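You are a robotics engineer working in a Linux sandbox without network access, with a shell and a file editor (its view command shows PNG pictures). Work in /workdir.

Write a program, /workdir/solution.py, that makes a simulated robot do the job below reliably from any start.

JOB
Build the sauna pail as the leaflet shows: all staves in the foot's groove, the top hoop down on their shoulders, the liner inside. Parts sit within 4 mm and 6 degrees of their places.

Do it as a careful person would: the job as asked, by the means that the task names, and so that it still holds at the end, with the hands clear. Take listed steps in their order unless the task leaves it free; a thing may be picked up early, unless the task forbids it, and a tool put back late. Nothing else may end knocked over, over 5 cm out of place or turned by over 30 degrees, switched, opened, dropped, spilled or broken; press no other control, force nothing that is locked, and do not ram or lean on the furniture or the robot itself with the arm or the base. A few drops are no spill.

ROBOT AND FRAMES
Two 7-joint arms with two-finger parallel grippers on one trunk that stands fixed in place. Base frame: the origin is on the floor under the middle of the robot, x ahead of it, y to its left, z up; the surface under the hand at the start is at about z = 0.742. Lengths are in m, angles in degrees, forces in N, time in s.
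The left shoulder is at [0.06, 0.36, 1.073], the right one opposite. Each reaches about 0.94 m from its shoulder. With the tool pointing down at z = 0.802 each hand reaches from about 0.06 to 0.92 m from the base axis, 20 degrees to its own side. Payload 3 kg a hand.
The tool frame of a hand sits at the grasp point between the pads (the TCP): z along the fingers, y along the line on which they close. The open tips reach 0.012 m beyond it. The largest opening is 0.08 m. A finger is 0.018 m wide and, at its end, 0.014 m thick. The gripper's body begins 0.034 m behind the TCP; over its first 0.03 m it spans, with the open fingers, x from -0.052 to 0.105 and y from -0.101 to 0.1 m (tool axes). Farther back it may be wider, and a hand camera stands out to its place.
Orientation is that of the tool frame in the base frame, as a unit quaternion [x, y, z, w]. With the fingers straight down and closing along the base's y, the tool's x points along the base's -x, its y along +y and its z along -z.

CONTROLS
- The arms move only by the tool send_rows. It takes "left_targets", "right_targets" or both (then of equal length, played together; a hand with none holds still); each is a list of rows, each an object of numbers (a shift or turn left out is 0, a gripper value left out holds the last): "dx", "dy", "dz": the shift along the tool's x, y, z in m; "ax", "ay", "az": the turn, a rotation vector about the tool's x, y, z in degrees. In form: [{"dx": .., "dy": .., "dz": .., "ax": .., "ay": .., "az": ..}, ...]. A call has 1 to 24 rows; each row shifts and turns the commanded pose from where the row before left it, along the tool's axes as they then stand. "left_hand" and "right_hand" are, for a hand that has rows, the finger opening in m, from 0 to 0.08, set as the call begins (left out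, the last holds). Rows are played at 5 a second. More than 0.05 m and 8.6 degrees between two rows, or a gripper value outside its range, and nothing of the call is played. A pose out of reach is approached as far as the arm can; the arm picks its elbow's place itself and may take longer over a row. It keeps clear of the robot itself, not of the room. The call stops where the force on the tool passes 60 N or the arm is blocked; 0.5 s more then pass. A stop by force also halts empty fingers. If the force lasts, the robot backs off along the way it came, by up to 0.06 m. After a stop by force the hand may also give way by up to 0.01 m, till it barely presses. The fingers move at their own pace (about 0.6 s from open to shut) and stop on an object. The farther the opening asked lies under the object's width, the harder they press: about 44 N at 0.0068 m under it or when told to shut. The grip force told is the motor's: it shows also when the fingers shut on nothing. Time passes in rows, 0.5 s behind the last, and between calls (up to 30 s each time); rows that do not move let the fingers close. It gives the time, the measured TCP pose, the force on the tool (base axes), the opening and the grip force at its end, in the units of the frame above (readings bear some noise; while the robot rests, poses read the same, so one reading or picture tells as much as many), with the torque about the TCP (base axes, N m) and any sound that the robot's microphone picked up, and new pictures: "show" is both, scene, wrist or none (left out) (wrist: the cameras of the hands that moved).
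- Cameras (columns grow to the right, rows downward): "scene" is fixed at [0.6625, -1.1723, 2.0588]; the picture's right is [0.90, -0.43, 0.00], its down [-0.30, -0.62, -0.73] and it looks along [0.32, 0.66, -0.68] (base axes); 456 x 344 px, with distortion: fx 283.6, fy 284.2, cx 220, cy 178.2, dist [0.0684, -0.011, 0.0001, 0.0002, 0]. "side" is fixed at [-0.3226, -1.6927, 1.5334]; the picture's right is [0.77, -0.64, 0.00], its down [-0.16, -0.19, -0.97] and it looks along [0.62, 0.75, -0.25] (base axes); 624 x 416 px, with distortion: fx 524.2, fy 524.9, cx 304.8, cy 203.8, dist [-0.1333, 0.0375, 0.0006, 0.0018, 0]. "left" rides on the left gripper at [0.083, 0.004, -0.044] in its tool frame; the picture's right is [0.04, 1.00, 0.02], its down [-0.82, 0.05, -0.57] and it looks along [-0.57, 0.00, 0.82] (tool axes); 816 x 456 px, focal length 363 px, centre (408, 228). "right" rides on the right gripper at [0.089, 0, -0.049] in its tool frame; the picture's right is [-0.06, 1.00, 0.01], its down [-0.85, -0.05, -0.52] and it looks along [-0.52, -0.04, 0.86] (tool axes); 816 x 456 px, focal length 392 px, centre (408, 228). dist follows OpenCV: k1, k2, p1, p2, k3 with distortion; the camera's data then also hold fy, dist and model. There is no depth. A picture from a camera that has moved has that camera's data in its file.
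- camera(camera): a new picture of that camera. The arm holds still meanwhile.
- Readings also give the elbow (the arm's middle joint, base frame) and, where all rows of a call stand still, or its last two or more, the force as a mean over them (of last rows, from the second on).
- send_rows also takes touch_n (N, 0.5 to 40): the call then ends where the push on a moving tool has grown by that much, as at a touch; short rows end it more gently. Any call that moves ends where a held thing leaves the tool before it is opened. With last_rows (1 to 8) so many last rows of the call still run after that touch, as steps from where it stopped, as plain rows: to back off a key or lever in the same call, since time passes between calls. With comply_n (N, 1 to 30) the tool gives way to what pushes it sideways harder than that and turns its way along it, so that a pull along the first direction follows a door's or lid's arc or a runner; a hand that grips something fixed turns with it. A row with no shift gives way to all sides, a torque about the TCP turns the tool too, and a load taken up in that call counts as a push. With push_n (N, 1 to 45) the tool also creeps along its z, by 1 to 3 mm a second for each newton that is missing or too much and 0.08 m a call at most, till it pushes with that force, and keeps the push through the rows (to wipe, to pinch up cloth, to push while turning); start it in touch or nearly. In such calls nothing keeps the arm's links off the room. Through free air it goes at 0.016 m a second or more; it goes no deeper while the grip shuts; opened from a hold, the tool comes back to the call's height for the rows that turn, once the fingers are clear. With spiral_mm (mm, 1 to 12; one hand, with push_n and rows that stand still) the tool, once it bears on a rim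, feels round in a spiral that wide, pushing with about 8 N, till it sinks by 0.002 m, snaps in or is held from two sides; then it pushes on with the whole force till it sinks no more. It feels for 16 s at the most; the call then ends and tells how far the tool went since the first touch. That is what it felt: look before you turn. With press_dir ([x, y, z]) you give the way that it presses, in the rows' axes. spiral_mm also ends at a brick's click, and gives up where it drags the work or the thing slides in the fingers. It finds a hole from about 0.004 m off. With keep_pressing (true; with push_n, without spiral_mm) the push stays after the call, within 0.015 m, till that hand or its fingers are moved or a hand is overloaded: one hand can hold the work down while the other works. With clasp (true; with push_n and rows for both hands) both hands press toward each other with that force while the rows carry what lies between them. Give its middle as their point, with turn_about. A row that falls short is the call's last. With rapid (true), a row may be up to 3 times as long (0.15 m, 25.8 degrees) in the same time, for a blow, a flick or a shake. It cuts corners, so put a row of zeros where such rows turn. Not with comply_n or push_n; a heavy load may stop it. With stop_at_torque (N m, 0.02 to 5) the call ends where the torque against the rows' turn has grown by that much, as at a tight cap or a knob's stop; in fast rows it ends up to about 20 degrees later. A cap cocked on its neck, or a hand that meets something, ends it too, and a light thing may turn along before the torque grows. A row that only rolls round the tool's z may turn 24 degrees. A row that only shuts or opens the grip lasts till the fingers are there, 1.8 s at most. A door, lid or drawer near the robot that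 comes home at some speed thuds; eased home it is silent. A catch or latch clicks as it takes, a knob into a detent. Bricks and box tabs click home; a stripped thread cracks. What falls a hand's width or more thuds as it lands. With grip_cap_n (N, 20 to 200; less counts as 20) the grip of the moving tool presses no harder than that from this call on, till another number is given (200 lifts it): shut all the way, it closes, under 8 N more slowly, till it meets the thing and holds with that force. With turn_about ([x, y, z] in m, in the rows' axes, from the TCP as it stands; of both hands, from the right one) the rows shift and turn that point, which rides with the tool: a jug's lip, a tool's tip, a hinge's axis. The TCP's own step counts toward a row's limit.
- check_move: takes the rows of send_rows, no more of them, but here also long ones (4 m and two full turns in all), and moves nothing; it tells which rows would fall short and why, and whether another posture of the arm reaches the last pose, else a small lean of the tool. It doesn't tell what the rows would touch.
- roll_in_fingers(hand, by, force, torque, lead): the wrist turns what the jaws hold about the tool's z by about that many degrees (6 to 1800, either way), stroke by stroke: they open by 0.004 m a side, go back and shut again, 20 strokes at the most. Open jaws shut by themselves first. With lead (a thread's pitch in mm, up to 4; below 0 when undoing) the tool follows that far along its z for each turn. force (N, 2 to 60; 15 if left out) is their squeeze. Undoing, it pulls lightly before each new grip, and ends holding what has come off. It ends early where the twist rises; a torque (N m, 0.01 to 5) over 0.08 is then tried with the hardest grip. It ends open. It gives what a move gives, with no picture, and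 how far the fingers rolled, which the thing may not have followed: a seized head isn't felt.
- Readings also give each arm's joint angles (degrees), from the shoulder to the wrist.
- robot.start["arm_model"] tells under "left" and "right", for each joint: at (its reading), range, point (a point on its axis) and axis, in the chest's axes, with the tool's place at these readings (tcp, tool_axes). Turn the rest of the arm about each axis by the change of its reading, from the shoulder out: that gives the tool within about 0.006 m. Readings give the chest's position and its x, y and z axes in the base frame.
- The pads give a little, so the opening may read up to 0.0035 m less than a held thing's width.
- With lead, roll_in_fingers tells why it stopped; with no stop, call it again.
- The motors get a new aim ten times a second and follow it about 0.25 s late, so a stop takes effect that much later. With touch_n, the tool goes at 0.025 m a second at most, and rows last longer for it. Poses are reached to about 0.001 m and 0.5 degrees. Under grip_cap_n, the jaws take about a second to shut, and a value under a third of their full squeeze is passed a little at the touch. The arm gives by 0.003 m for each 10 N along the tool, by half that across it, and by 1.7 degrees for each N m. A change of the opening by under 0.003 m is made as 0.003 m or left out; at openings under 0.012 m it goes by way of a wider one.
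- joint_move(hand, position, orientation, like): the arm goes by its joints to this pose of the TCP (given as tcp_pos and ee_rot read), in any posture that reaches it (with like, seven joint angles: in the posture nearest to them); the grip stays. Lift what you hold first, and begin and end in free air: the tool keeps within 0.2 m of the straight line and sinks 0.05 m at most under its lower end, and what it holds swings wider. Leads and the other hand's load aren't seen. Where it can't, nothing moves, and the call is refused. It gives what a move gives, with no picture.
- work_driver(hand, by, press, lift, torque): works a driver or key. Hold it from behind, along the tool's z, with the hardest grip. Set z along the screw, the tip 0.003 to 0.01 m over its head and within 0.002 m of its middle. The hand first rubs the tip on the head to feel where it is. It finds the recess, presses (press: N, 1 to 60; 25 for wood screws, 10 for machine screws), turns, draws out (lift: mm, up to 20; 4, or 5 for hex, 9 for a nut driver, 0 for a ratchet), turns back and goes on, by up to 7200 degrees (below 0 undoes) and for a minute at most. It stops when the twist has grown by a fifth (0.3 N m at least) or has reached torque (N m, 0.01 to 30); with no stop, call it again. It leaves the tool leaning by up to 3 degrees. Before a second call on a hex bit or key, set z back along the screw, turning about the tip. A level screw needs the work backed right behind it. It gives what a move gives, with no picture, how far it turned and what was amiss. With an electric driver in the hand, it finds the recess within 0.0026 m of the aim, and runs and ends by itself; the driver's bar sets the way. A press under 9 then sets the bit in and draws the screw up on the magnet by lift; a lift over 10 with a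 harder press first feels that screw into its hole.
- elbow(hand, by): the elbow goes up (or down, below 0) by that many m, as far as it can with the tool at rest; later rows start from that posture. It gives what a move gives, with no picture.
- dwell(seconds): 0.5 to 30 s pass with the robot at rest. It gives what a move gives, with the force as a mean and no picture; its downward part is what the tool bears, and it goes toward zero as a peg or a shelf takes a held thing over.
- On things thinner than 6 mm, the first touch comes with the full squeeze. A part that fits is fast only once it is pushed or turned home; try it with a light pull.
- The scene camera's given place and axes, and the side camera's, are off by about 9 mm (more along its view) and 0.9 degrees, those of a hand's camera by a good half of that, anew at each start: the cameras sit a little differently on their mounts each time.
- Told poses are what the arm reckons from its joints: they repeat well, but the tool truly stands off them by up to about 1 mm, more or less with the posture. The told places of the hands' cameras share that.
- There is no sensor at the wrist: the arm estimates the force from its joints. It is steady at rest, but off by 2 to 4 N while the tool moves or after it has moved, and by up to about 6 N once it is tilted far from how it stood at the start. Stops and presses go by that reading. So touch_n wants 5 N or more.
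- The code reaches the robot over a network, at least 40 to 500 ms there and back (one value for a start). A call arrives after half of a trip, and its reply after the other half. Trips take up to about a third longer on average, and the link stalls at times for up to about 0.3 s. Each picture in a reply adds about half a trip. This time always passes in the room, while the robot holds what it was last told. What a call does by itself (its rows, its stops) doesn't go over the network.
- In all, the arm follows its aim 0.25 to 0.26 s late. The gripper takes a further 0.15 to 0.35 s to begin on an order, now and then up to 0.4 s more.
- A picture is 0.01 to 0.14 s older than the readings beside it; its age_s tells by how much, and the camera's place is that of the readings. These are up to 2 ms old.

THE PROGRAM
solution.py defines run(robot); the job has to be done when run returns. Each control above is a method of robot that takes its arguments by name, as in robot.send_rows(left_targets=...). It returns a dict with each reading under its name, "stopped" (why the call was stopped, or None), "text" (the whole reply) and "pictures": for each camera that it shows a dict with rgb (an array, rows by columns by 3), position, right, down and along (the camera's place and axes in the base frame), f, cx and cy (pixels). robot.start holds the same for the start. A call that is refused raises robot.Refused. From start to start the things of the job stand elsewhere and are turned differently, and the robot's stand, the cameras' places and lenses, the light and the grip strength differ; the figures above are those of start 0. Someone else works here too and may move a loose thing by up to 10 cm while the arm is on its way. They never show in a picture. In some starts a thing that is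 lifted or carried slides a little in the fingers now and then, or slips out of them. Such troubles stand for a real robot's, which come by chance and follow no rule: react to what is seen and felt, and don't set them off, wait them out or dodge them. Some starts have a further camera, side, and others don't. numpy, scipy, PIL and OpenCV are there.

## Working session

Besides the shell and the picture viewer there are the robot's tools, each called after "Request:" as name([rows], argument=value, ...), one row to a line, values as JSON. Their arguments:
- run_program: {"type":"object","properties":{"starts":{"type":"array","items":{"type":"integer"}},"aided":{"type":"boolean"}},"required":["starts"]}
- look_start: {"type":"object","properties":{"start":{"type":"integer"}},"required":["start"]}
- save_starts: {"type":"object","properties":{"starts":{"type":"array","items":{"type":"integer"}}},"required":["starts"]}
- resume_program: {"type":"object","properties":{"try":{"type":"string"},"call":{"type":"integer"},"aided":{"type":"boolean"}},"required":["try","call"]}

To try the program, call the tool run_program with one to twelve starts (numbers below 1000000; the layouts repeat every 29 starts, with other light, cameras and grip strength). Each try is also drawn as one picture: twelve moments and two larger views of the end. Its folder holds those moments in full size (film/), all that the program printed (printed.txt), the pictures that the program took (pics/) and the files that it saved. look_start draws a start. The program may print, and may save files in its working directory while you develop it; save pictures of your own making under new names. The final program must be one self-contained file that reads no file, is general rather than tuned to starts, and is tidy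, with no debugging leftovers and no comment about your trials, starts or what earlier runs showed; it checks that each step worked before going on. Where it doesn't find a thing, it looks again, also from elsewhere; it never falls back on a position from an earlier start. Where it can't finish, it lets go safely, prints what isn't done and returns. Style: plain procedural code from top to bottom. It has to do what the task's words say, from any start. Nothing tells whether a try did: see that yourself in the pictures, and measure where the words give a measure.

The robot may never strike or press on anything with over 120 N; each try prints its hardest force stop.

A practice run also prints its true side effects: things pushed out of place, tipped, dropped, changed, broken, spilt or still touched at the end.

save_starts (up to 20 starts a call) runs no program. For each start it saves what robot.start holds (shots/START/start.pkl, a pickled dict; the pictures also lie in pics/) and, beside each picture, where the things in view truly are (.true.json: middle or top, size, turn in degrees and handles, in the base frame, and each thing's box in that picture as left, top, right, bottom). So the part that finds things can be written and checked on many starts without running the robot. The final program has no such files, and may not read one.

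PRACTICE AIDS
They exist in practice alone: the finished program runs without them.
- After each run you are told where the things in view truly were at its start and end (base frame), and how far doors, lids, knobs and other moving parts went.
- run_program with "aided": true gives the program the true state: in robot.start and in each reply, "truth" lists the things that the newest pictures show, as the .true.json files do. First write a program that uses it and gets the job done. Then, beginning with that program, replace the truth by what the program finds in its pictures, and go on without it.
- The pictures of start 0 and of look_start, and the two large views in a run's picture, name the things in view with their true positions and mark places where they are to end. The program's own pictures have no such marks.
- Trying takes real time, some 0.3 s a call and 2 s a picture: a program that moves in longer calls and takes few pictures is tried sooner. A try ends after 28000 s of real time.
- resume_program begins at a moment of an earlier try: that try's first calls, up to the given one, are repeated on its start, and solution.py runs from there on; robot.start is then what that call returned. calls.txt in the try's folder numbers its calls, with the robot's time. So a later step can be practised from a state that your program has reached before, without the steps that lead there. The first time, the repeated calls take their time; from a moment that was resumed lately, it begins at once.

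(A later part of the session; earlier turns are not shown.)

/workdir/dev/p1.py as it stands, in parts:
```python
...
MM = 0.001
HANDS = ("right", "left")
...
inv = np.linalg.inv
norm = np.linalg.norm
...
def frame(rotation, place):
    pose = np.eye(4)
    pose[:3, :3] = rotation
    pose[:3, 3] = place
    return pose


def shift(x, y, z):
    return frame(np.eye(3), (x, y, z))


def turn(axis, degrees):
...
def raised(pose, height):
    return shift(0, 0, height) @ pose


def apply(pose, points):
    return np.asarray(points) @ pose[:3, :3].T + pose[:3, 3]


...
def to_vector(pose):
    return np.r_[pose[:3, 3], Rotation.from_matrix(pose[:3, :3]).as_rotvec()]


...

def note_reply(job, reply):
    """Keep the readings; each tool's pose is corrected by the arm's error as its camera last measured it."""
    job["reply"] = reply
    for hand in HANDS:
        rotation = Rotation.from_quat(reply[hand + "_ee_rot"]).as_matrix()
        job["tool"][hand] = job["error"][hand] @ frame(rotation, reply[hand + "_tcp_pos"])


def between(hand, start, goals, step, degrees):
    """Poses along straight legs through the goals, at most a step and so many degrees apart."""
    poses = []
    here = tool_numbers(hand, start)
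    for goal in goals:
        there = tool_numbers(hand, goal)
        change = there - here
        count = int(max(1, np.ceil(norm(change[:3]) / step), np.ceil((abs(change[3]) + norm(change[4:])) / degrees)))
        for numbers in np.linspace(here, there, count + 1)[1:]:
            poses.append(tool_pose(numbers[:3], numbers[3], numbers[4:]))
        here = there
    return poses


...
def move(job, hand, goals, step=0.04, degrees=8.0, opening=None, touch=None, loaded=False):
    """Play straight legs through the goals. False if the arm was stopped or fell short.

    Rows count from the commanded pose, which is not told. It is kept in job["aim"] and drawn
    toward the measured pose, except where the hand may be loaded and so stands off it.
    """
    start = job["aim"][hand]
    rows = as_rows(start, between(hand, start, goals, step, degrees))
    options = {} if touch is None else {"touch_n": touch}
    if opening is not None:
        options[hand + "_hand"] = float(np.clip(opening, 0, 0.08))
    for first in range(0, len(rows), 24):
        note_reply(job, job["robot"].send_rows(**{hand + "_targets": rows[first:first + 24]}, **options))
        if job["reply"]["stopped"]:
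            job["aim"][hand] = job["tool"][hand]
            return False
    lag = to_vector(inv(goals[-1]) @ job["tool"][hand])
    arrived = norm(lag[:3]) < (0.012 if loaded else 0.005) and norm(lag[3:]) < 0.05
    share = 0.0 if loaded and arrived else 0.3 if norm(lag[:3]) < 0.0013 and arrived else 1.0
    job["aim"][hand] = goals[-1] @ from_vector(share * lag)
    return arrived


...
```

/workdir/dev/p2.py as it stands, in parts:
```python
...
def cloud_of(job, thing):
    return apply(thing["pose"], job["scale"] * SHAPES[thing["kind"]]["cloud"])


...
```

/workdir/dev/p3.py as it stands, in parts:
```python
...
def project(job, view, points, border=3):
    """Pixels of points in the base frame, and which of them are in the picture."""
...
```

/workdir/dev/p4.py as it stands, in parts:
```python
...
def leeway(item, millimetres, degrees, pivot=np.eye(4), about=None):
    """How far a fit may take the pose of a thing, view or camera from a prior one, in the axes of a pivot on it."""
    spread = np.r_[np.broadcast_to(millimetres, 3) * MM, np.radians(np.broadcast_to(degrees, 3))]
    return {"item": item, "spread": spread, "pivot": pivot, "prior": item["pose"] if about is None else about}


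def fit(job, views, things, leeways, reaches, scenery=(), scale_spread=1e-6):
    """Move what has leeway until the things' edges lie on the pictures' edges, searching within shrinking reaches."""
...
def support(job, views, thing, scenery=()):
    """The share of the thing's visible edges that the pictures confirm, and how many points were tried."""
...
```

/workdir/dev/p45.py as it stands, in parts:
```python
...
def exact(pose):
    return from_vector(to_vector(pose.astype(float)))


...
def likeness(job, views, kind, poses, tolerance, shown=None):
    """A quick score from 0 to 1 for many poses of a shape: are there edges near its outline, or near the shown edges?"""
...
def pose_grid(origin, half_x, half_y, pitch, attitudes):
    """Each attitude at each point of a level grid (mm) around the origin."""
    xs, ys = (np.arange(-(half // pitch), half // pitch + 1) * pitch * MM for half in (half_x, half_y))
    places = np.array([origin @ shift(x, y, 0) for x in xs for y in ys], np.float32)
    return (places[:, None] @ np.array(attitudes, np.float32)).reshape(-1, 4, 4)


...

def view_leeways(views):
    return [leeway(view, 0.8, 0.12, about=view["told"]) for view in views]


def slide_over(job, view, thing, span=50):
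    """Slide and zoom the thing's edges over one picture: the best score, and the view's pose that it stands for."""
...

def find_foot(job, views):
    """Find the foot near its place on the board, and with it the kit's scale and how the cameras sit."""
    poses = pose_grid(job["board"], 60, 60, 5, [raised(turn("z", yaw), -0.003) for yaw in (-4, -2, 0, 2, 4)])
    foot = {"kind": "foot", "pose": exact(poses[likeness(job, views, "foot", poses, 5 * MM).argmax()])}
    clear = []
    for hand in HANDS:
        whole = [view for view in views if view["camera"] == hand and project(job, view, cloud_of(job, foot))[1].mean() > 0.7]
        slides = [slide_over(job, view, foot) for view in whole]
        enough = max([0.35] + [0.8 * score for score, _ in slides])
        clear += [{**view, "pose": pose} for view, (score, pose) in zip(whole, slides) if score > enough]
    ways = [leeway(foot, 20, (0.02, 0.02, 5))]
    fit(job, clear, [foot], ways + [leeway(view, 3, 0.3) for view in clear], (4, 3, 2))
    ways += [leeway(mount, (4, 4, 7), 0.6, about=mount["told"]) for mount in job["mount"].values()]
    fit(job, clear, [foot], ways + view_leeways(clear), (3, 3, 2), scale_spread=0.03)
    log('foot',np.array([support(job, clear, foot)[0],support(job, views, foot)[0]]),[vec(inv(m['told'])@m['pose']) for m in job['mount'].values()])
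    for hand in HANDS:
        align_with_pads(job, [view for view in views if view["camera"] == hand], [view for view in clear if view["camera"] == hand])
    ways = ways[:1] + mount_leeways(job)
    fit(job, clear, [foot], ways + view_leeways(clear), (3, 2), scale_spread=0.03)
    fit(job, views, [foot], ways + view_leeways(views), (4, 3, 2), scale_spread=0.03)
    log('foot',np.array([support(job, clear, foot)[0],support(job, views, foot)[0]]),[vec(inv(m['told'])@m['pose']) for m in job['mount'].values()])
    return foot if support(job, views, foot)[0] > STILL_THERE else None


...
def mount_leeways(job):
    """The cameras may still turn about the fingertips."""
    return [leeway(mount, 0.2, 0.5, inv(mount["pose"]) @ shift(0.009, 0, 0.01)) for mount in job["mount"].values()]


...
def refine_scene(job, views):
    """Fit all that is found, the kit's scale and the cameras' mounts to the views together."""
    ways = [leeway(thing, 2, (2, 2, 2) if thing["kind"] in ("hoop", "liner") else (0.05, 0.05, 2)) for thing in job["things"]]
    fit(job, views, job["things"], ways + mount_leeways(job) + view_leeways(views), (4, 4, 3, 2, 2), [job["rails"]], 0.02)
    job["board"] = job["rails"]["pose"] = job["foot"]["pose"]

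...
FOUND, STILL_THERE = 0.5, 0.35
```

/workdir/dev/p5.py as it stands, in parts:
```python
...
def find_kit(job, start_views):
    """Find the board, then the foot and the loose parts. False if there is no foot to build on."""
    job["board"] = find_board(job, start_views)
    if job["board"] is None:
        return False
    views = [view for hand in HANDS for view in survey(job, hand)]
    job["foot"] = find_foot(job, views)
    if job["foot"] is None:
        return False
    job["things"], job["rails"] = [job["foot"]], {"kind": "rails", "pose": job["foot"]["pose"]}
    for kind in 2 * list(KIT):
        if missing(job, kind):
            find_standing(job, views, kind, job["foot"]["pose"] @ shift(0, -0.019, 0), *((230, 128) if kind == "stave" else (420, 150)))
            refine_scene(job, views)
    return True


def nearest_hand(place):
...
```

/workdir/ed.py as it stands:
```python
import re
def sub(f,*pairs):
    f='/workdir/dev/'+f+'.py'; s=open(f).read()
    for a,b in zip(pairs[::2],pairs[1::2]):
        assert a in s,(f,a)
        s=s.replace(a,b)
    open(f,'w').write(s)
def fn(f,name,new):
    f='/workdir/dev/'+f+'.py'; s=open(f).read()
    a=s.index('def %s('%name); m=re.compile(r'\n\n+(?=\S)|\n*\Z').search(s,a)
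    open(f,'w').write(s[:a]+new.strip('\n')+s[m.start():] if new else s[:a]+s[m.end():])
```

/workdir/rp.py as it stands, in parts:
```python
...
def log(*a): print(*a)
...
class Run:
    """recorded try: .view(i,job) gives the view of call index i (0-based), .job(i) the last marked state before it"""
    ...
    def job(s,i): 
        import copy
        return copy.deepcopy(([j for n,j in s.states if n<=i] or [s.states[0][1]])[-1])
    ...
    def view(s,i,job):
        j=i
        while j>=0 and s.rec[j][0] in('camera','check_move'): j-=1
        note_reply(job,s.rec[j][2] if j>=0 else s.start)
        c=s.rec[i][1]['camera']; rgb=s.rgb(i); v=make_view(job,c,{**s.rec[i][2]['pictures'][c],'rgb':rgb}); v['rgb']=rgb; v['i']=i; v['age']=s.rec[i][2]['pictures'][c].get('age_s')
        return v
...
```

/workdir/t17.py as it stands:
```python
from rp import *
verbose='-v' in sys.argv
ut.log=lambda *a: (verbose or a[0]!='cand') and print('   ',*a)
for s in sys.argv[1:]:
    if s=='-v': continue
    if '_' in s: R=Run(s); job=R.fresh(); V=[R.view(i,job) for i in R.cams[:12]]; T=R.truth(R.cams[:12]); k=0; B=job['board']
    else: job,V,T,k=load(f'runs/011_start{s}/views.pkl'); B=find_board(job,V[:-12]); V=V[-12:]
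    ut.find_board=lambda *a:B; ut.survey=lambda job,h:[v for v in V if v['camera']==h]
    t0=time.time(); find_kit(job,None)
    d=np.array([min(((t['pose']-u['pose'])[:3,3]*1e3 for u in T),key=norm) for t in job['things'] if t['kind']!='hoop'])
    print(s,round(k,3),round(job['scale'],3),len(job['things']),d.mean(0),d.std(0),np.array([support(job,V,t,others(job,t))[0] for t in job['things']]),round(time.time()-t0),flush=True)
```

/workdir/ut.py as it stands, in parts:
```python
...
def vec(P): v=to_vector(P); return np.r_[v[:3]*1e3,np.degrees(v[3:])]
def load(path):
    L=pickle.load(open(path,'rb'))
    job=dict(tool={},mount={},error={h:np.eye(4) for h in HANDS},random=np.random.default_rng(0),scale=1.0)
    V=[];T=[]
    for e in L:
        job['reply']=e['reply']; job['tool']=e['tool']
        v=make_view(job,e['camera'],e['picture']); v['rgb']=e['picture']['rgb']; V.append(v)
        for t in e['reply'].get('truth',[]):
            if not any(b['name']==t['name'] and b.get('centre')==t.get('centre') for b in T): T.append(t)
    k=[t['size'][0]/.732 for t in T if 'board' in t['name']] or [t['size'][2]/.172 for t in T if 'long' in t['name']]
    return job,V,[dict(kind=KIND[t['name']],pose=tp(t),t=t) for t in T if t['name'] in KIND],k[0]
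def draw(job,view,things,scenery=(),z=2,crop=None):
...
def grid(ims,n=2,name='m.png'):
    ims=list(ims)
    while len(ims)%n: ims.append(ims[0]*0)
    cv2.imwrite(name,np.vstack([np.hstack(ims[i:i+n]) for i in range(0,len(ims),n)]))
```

View /workdir/m.png

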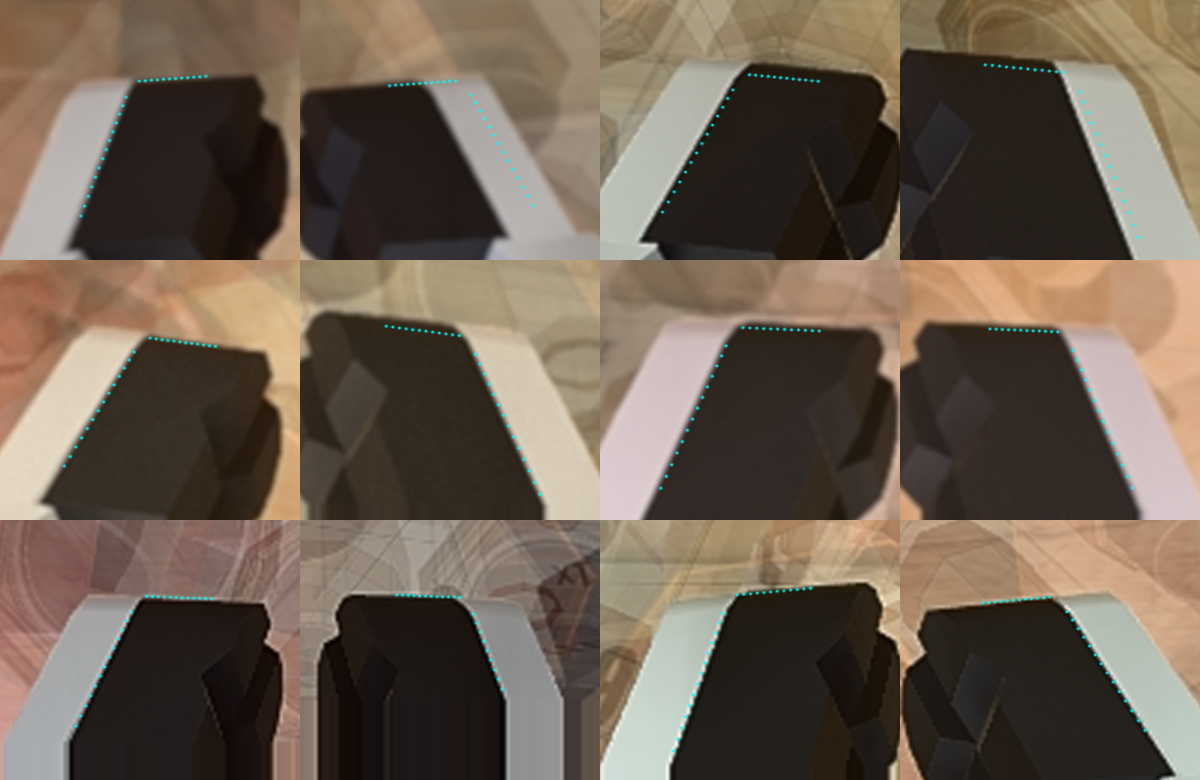

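```bash
cd /workdir && cp -r dev /tmp/dev_013 && python3 - <<'E'
from ed import *
fn('p1','note_reply','''
def note_reply(job, reply):
    """Keep the readings, with each tool's pose corrected by what its camera has measured of arm and fingers."""
    job["reply"] = reply
    for hand in HANDS:
        told = frame(Rotation.from_quat(reply[hand + "_ee_rot"]).as_matrix(), reply[hand + "_tcp_pos"])
        job["tool"][hand] = job["error"][hand] @ told @ job["fingers"][hand]
''')
fn('p1','as_rows','''
def as_rows(poses):
    rows = []
    for before, after in zip(poses, poses[1:]):
        vector = to_vector(inv(before) @ after)
        values = np.r_[vector[:3], np.degrees(vector[3:])]
        rows.append(dict(zip(("dx", "dy", "dz", "ax", "ay", "az"), map(float, values))))
    return rows
''')
sub('p1','''    poses = []
    here = tool''','''    poses = [start]
    here = tool''','''    start = job["aim"][hand]
    rows = as_rows(start, between(hand, start, goals, step, degrees))
''','''    rows = as_rows(between(hand, job["aim"][hand], goals, step, degrees) @ inv(job["fingers"][hand]))
''','''        here = there
    return poses''','''        here = there
    return np.array(poses)''')
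fn('p45','find_foot','''
def find_foot(job, views):
    """Find the foot near its place on the board, and with it the kit's scale and how the cameras sit."""
    poses = pose_grid(job["board"], 60, 60, 5, [raised(turn("z", yaw), -0.003) for yaw in (-4, -2, 0, 2, 4)])
    foot = {"kind": "foot", "pose": exact(poses[likeness(job, views, "foot", poses, 5 * MM).argmax()])}
    clear = []
    for hand in HANDS:
        whole = [view for view in views if view["camera"] == hand and project(job, view, cloud_of(job, foot))[1].mean() > 0.7]
        slides = [slide_over(job, view, foot) for view in whole]
        enough = max([0.35] + [0.8 * score for score, _ in slides])
        clear += [{**view, "pose": pose} for view, (score, pose) in zip(whole, slides) if score > enough]
    ways = [leeway(foot, 20, (0.02, 0.02, 5))]
    fit(job, clear, [foot], ways + [leeway(view, 3, 0.3) for view in clear], (4, 3, 2))
    fit(job, clear, [foot], ways + camera_leeways(job, clear), (3, 3, 2), scale_spread=0.03)
    fit(job, views, [foot], ways + camera_leeways(job, views), (4, 3, 2), scale_spread=0.03)
    log('foot',np.array([support(job, clear, foot)[0],support(job, views, foot)[0]]),[vec(inv(m['told'])@m['pose']) for m in job['mount'].values()])
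    return foot if support(job, views, foot)[0] > STILL_THERE else None
''')
fn('p45','align_with_pads','''
def find_fingers(job, hand, views):
    """From now on, count this tool's poses from where its camera sees the open pads.

    In the mean of several pictures only the fingers stay sharp.
    """
    mean = {**views[0], "image": np.mean([view["image"] for view in views], 0), "openings": {}, "pose": np.eye(4)}
    unscaled = {**job, "scale": 1.0}
    trials = [{"kind": "pads", "pose": shift(x, y, 0)} for x in (0, -0.003, 0.003) for y in (0, -0.003, 0.003)]
    for pads in trials:
        fit(unscaled, [mean], [pads], [leeway(pads, 3, 0.01, about=np.eye(4))], (14, 8, 4, 2))
    scores = [support(unscaled, [mean], pads)[0] - 20 * norm(pads["pose"][:3, 3]) for pads in trials]
    log('pads',vec(trials[np.argmax(scores)]["pose"])[:3],np.array(scores))
    if max(scores) > FOUND:
        job["fingers"][hand] = offset = trials[np.argmax(scores)]["pose"]
        job["mount"][hand] = {key: inv(offset) @ pose for key, pose in job["mount"][hand].items()}
        job["tool"][hand], job["aim"][hand] = job["tool"][hand] @ offset, job["aim"][hand] @ offset
''')
fn('p45','mount_leeways','')
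fn('p45','view_leeways','''
def camera_leeways(job, views):
    mounts = [leeway(mount, (4, 4, 7), 0.6, about=mount["told"]) for mount in job["mount"].values()]
    return mounts + [leeway(view, 0.8, 0.12, about=view["told"]) for view in views]
''')
sub('p45','mount_leeways(job) + view_leeways(views)','camera_leeways(job, views)')
sub('p5','''            refine_scene(job, views)
''','''            refine_scene(job, views)
    for hand in HANDS:
        find_fingers(job, hand, [view for view in views if view["camera"] == hand])
''')
E
sed -i 's/error={h:np.eye(4) for h in HANDS},/error={h:np.eye(4) for h in HANDS},fingers={h:np.eye(4) for h in HANDS},aim={h:np.eye(4) for h in HANDS},/' ut.py rp.py
(python3 t17.py 13 0 7 12 013_start13 013_start7 > /tmp/a13 & python3 t17.py  18 2 10 16 013_start3 > /tmp/a18; wait); cat /tmp/a13 /tmp/a18 | grep -v foot | cut -c1-200
```

```text
    pads [-0.26 -0.2  -0.79] [0.77 0.68 0.66 0.77 0.77 0.77 0.77 0.68 0.66]
    pads [ 0.02 -0.43  0.23] [0.73 0.73 0.68 0.73 0.73 0.73 0.73 0.68 0.68]
13 0.97 0.972 11 [ 0.23 -0.42 -0.32] [0.28 0.45 0.24] [0.7  0.68 0.7  0.74 0.7  0.68 0.68 0.67 0.71 0.74 0.52] 35
    pads [-0.22 -0.4  -0.14] [0.87 0.6  0.71 0.87 0.87 0.87 0.87 0.62 0.47]
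    pads [-0.65 -0.15 -0.01] [0.87 0.67 0.67 0.87 0.87 0.87 0.87 0.67 0.67]
0 1.0 0.998 11 [-0.74  0.19  0.35] [0.47 0.38 0.27] [0.7  0.7  0.72 0.69 0.73 0.68 0.71 0.69 0.69 0.64 0.68] 36
    pads [-0.46  0.13  0.07] [0.84 0.72 0.71 0.84 0.84 0.84 0.84 0.73 0.71]
    pads [-0.33  0.23  0.36] [0.84 0.76 0.84 0.84 0.84 0.84 0.61 0.53 0.54]
7 0.959 0.953 11 [-0.04  1.01  0.5 ] [0.48 0.7  0.25] [0.8  0.82 0.84 0.82 0.81 0.77 0.76 0.83 0.82 0.82 0.76] 35
    pads [ 0.    0.04 -0.13] [0.87 0.63 0.69 0.87 0.87 0.87 0.87 0.63 0.69]
    pads [-0.14 -0.3   0.41] [0.8  0.61 0.8  0.8  0.8  0.8  0.8  0.61 0.8 ]
12 0.97 0.969 11 [0.29 0.28 0.62] [0.37 0.4  0.16] [0.75 0.78 0.84 0.73 0.83 0.83 0.87 0.79 0.73 0.7  0.82] 35
    pads [-0.28 -0.18 -0.07] [0.81 0.66 0.65 0.82 0.82 0.82 0.81 0.65 0.65]
    pads [-0.32 -0.31  1.25] [0.72 0.7  0.7  0.72 0.72 0.72 0.72 0.7  0.7 ]
013_start13 0 0.97 11 [ 0.26 -0.43 -0.61] [0.28 0.35 0.22] [0.72 0.73 0.74 0.76 0.74 0.74 0.69 0.75 0.73 0.64 0.59] 35
    pads [-0.65  0.1  -0.82] [0.83 0.71 0.7  0.83 0.83 0.83 0.83 0.7  0.4 ]
    pads [-0.47  0.27 -0.51] [0.84 0.73 0.74 0.84 0.84 0.84 0.55 0.58 0.47]
013_start7 0 1.033 11 [-0.12  1.2   2.23] [0.5  0.38 0.25] [0.62 0.69 0.67 0.62 0.69 0.71 0.73 0.6  0.71 0.66 0.55] 32
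    pads [ 0.26  0.01 -0.6 ] [0.87 0.74 0.73 0.87 0.87 0.87 0.87 0.74 0.73]
    pads [ 0.01 -0.33 -0.31] [0.88 0.67 0.5  0.88 0.88 0.88 0.88 0.67 0.33]
18 1.015 1.014 11 [-0.42  0.1   0.45] [0.35 0.41 0.15] [0.77 0.77 0.76 0.86 0.84 0.8  0.8  0.75 0.78 0.73 0.82] 35
    pads [ 0.4   0.12 -1.13] [0.83 0.83 0.83 0.83 0.83 0.83 0.83 0.47 0.5 ]
    pads [ 0.71 -0.11 -1.62] [0.85 0.85 0.85 0.85 0.85 0.85 0.55 0.42 0.51]
2 1.031 1.031 11 [0.03 0.28 1.48] [0.27 0.38 0.14] [0.72 0.78 0.67 0.77 0.73 0.69 0.7  0.77 0.79 0.71 0.7 ] 37
    pads [ 0.01 -0.2  -1.57] [0.67 0.67 0.6  0.67 0.37 0.67 0.35 0.33 0.38]
    pads [-0.07 -0.17 -0.49] [0.86 0.86 0.67 0.86 0.86 0.86 0.86 0.69 0.39]
10 1.008 1.009 11 [ 0.52 -0.12  1.03] [0.28 0.44 0.14] [0.67 0.75 0.69 0.75 0.8  0.81 0.76 0.74 0.71 0.74 0.58] 35
    pads [ 0.43  0.36 -0.35] [0.86 0.71 0.86 0.86 0.86 0.86 0.86 0.71 0.6 ]
    pads [ 0.03  0.05 -0.2 ] [0.87 0.66 0.7  0.87 0.87 0.87 0.87 0.66 0.7 ]
16 1.014 1.015 11 [0.31 0.03 0.16] [0.28 0.31 0.24] [0.76 0.79 0.82 0.79 0.76 0.82 0.72 0.74 0.79 0.78 0.76] 35
    pads [ 4.05 -2.6  -2.37] [0.69 0.7  0.69 0.7  0.7  0.7  0.67 0.7  0.69]
    pads [-0.07 -0.17  0.71] [0.88 0.64 0.63 0.88 0.88 0.88 0.88 0.64 0.63]
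013_start3 0 1.003 11 [ 0.42 -1.19 -0.82] [0.46 0.24 0.37] [0.57 0.38 0.47 0.54 0.6  0.63 0.43 0.46 0.56 0.66 0.34] 36
```

```bash
cd /workdir && cat > t18.py <<'E'
from rp import *
ims=[]
for d in ('013_start3',):
    R=Run(d); job=R.job(38); job['fingers']={h:np.eye(4) for h in HANDS}
    for h,idx in (('right',R.cams[:6]),):
        V=[R.view(i,job) for i in idx]
        print([v['openings'] for v in V],V[0]['focal'],vec(job['mount'][h]['told']))
        for rgb in (np.mean([v['rgb'] for v in V],0).astype(np.uint8),V[0]['rgb'],V[3]['rgb']):
            v={**V[0],'rgb':rgb,'openings':{}}
            pads={'kind':'pads','pose':v['pose']}
            ims.append(draw({**job,'scale':1},v,[pads],z=2,crop=(apply(v['pose'],[.009,0,.005]),1300,260)))
grid(ims,1)
E
python3 t18.py
```

```text
[{'right': 0.0801, 'left': 0.0801}, {'right': 0.0801, 'left': 0.0801}, {'right': 0.0801, 'left': 0.0801}, {'right': 0.0801, 'left': 0.0801}, {'right': 0.0801, 'left': 0.0801}, {'right': 0.0801, 'left': 0.0801}] [381.9 381.9] [ 84.49  -4.   -48.19 -21.68 -29.19  82.37]
```

View /workdir/m.png

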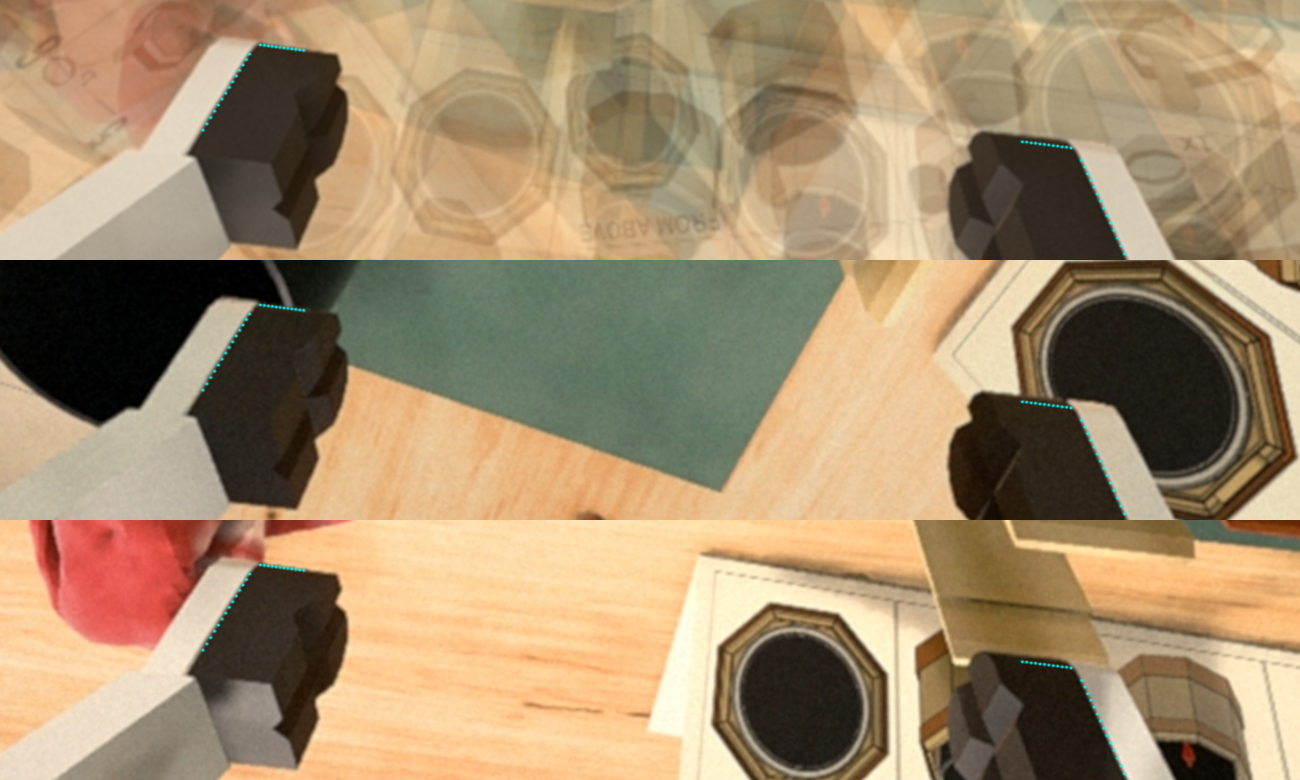

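```bash
cd /workdir && python3 - <<'E'
from ed import *
fn('p45','find_fingers','''
def find_fingers(job, hand, views):
    """From now on, count this tool's poses from where its camera sees the open pads.

    In the mean of several pictures only the fingers stay sharp.
    """
    mean = {**views[0], "image": np.mean([view["image"] for view in views], 0), "openings": {}, "pose": np.eye(4)}
    unscaled, pads = {**job, "scale": 1.0}, {"kind": "pads", "pose": np.eye(4)}
    fit(unscaled, [mean], [pads], [leeway(pads, 1, (0.01, 0.01, 0.5))], (14, 8, 4, 2))
    offset = pads["pose"]
    log('pads',vec(offset),support(unscaled, [mean], pads))
    if support(unscaled, [mean], pads)[0] > FOUND and norm(offset[:3, 3]) < 0.003:
        job["fingers"][hand] = offset
        job["mount"][hand] = {key: inv(offset) @ pose for key, pose in job["mount"][hand].items()}
        job["tool"][hand], job["aim"][hand] = job["tool"][hand] @ offset, job["aim"][hand] @ offset
''')
E
sed -i 's/t0=time.time(); find_kit(job,None)/t0=time.time(); ff=ut.find_fingers; ut.find_fingers=lambda job,h,v:ff({**job,"mount":dict(job["mount"])},h,v); find_kit(job,None); ut.find_fingers=ff/' t17.py
(python3 t17.py 13 0 013_start13 013_start7 > /tmp/a13 & python3 t17.py  2 10 012_start3 013_start3 > /tmp/a18; wait); cat /tmp/a13 /tmp/a18 | grep -v foot | cut -c1-200
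```

```text
    pads [-0.27 -0.29 -0.73  0.   -0.   -0.28] (0.8875242487488851, 52.0)
    pads [ 0.02 -0.3   0.42 -0.   -0.    0.35] (0.8960000922917329, 52.0)
13 0.97 0.972 11 [ 0.23 -0.42 -0.32] [0.28 0.45 0.24] [0.77 0.8  0.87 0.86 0.8  0.78 0.84 0.8  0.84 0.83 0.62] 35
    pads [-0.21 -0.4  -0.14  0.   -0.    0.  ] (0.8788753123424633, 44.0)
    pads [-0.63 -0.17 -0.03  0.   -0.   -0.05] (0.8871670285302552, 52.0)
0 1.0 0.998 11 [-0.74  0.19  0.35] [0.47 0.38 0.27] [0.76 0.85 0.83 0.78 0.87 0.79 0.84 0.79 0.79 0.72 0.78] 35
    pads [-0.27 -0.25 -0.04  0.   -0.   -0.22] (0.8912510455958668, 52.0)
    pads [-0.31 -0.19  1.4  -0.   -0.    0.33] (0.8892200260050201, 52.0)
013_start13 0 0.97 11 [ 0.26 -0.43 -0.61] [0.28 0.35 0.22] [0.77 0.81 0.87 0.86 0.84 0.8  0.77 0.8  0.85 0.83 0.63] 36
    pads [-0.65  0.05 -0.8   0.   -0.   -0.15] (0.8780866179877753, 46.0)
    pads [-0.45  0.33 -0.52 -0.    0.    0.17] (0.8997390053406149, 52.0)
013_start7 0 1.033 11 [-0.12  1.2   2.23] [0.5  0.38 0.25] [0.87 0.9  0.9  0.87 0.92 0.92 0.88 0.9  0.88 0.84 0.83] 36
    pads [ 0.4   0.05 -1.12  0.    0.   -0.16] (0.8899687432589055, 52.0)
    pads [ 0.69 -0.08 -1.58 -0.    0.    0.07] (0.8881759777433181, 52.0)
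2 1.031 1.031 11 [0.03 0.28 1.48] [0.27 0.38 0.14] [0.86 0.91 0.9  0.91 0.89 0.86 0.89 0.9  0.9  0.87 0.89] 36
    pads [-0.54 -0.   -1.05  0.   -0.   -0.29] (0.8283394647971303, 39.0)
    pads [-0.08 -0.15 -0.47 -0.    0.    0.05] (0.8754988946473504, 44.0)
10 1.008 1.009 11 [ 0.52 -0.12  1.03] [0.28 0.44 0.14] [0.82 0.87 0.88 0.85 0.87 0.87 0.85 0.81 0.87 0.82 0.8 ] 35
    pads [-0.06 -0.13  0.63  0.   -0.   -0.54] (0.881699376337578, 52.0)
    pads [-0.22 -0.06  1.01  0.   -0.    0.03] (0.890084071415318, 52.0)
012_start3 0 1.003 11 [ 0.45 -1.11 -1.05] [0.5  0.27 0.39] [0.73 0.81 0.78 0.8  0.82 0.76 0.79 0.81 0.74 0.72 0.67] 36
    pads [ 0.17 -0.15  0.3   0.   -0.   -0.53] (0.8843021908877688, 52.0)
    pads [-0.07 -0.17  0.7   0.   -0.    0.02] (0.8960098414974462, 52.0)
013_start3 0 1.003 11 [ 0.42 -1.19 -0.82] [0.46 0.24 0.37] [0.73 0.81 0.77 0.81 0.82 0.77 0.79 0.82 0.73 0.72 0.69] 38
```

```bash
cd /workdir && cat t9.py dev/x4.py; sed -n 55,79p dev/x3.py
```

```text
from ut import *
from tr import truth
def layout(s):
    d=pickle.load(open(f'shots/{s}/start.pkl','rb')); job=dict(tool={},mount={},error={h:np.eye(4) for h in HANDS},random=np.random.default_rng(0)); note_reply(job,d)
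    V=[make_view(job,c,p) for c,p in d['pictures'].items()]
    T=truth(s); job['scale']=[t['size'][2]/.172 for t in T if 'long' in t['name']][0]
    job['things']=[dict(kind=KIND[t['name']],pose=tp(t)) for t in T if t['name'] in KIND]
    F=[t for t in job['things'] if t['kind']=='foot']
    if not F:
        P=find_board(job,V); P[2,3]=job['things'][0]['pose'][2,3]; F=[dict(kind='foot',pose=P)]; job['things']+=F
    job['foot']=F[0]; job['board']=F[0]['pose']; job['rails']=dict(kind='rails',pose=job['board'])
    return job
def sim(job):
    o=[]
    for kind,slot in STEPS:
        for _ in range(3):
            p=plan_step(job,[t for t in job['things'] if t['kind']==kind and 'seat' not in t],seats(job,kind,slot))
            if not p: o.append(f'{kind[:2]}{slot}:NONE'); break
            p['part']['pose']=p['goal']; g=p['grip']
            o.append(f"{kind[:2] if not slot else slot}{p['hand'][0].upper()}{'e' if g['width']>.03 else ''}{round(tilt_of(g['pose']@turn('y',180)))}({p['cost']:.1f})"+('>'+str(vec(inv(job['board'])@p['goal'])[[0,1,5]].round().astype(int)) if 'stopover' in p else ''))
            if 'stopover' not in p: p['part']['seat']=1; break
    return ' '.join(o)
if __name__=='__main__':
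  for s in map(int,sys.argv[1:]):
    job=layout(s); t0=time.time()
    print(s,len(job['things']),job['board'][:2,3],sim(job),round(time.time()-t0),flush=True)
import pickle
LOG=[]
_mv=make_view
def make_view(job,camera,picture):
    v=_mv(job,camera,picture)
    LOG.append(dict(camera=camera,picture=picture,tool=dict(job['tool']),reply={k:x for k,x in job['reply'].items() if k!='pictures'}))
    return v
def run(robot):
    job=dict(robot=robot,tool={},mount={},correction={},parked=set()); note_reply(job,robot.start); job['aim']=dict(job['tool'])
    V={c:make_view(job,c,p) for c,p in robot.start['pictures'].items()}
    for h in HANDS: job['mount'][h]=inv(job['tool'][h])@V[h]['told']
    job['board']=find_board(job,V.values())
    for h in HANDS: survey(job,h)
    pickle.dump(LOG,open('views.pkl','wb'))
            print('TRUE',t['kind'],np.round(to_vector(inv(near)@t['pose'])[:3]*1e3,1),'yaw',round(np.degrees(to_vector(inv(near)@t['pose'])[5])),'tilt',t['t']['tilt'],t['t']['foot_top_z'])
def run(robot):
    job=dict(robot=robot,tool={},mount={}); note_reply(job,robot.start); job['aim']=dict(job['tool'])
    for h in ():
        c=robot.start['pictures'][h]; job['mount'][h]=inv(job['tool'][h])@frame(np.array([c['right'],c['down'],c['along']]).T,c['position'])
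    job['scale']=1.0; h='right'
    F=shift(.802,-.2705,.753)@turn('z',-101)
    def hoop():
        W=things(job); t=[t['t'] for t in W if t['kind']=='hoop'][0]
        print(t['centre'],t['tilt'],t['foot_top_z'],[(w['t']['tilt'],w['t']['centre'][2]) for w in W if w['kind']=='stave'])
        return shift(*t['centre'][:2],.753)@turn('z',-101)
    F=hoop()
    for a,hd,z,n in ((90,0,104,0),(-90,180,98,0),(90,0,104,15),(-90,180,104,15),(180,0,104,15),(90,0,104,25),(-90,180,104,25)):
        P=grip_at(F@turn('z',a)@kit_shift(job,0,70+14,z),hd,0,.012)
        print(a,n)
        move(job,h,[raised(P,.03)],opening=0.0)
        move(job,h,[raised(P,.015)],step=.01)
        move(job,h,[P],step=.001,touch_n=20)
        if n:
            note_reply(job,robot.send_rows(right_targets=[{}]*10,push_n=n)); r=job['reply']
            print('PUSH',r['right_wrist_force'],np.round((job['tool'][h]-P)[:3,3]*1e3,1),r['stopped'],[l for l in r['text'].split('\n') if not l.startswith(('left','right','chest','time'))])
            job['aim'][h]=job['tool'][h]
        move(job,h,[raised(P,.03)],step=.01)
        F=hoop()
    robot.camera(camera=h)
```

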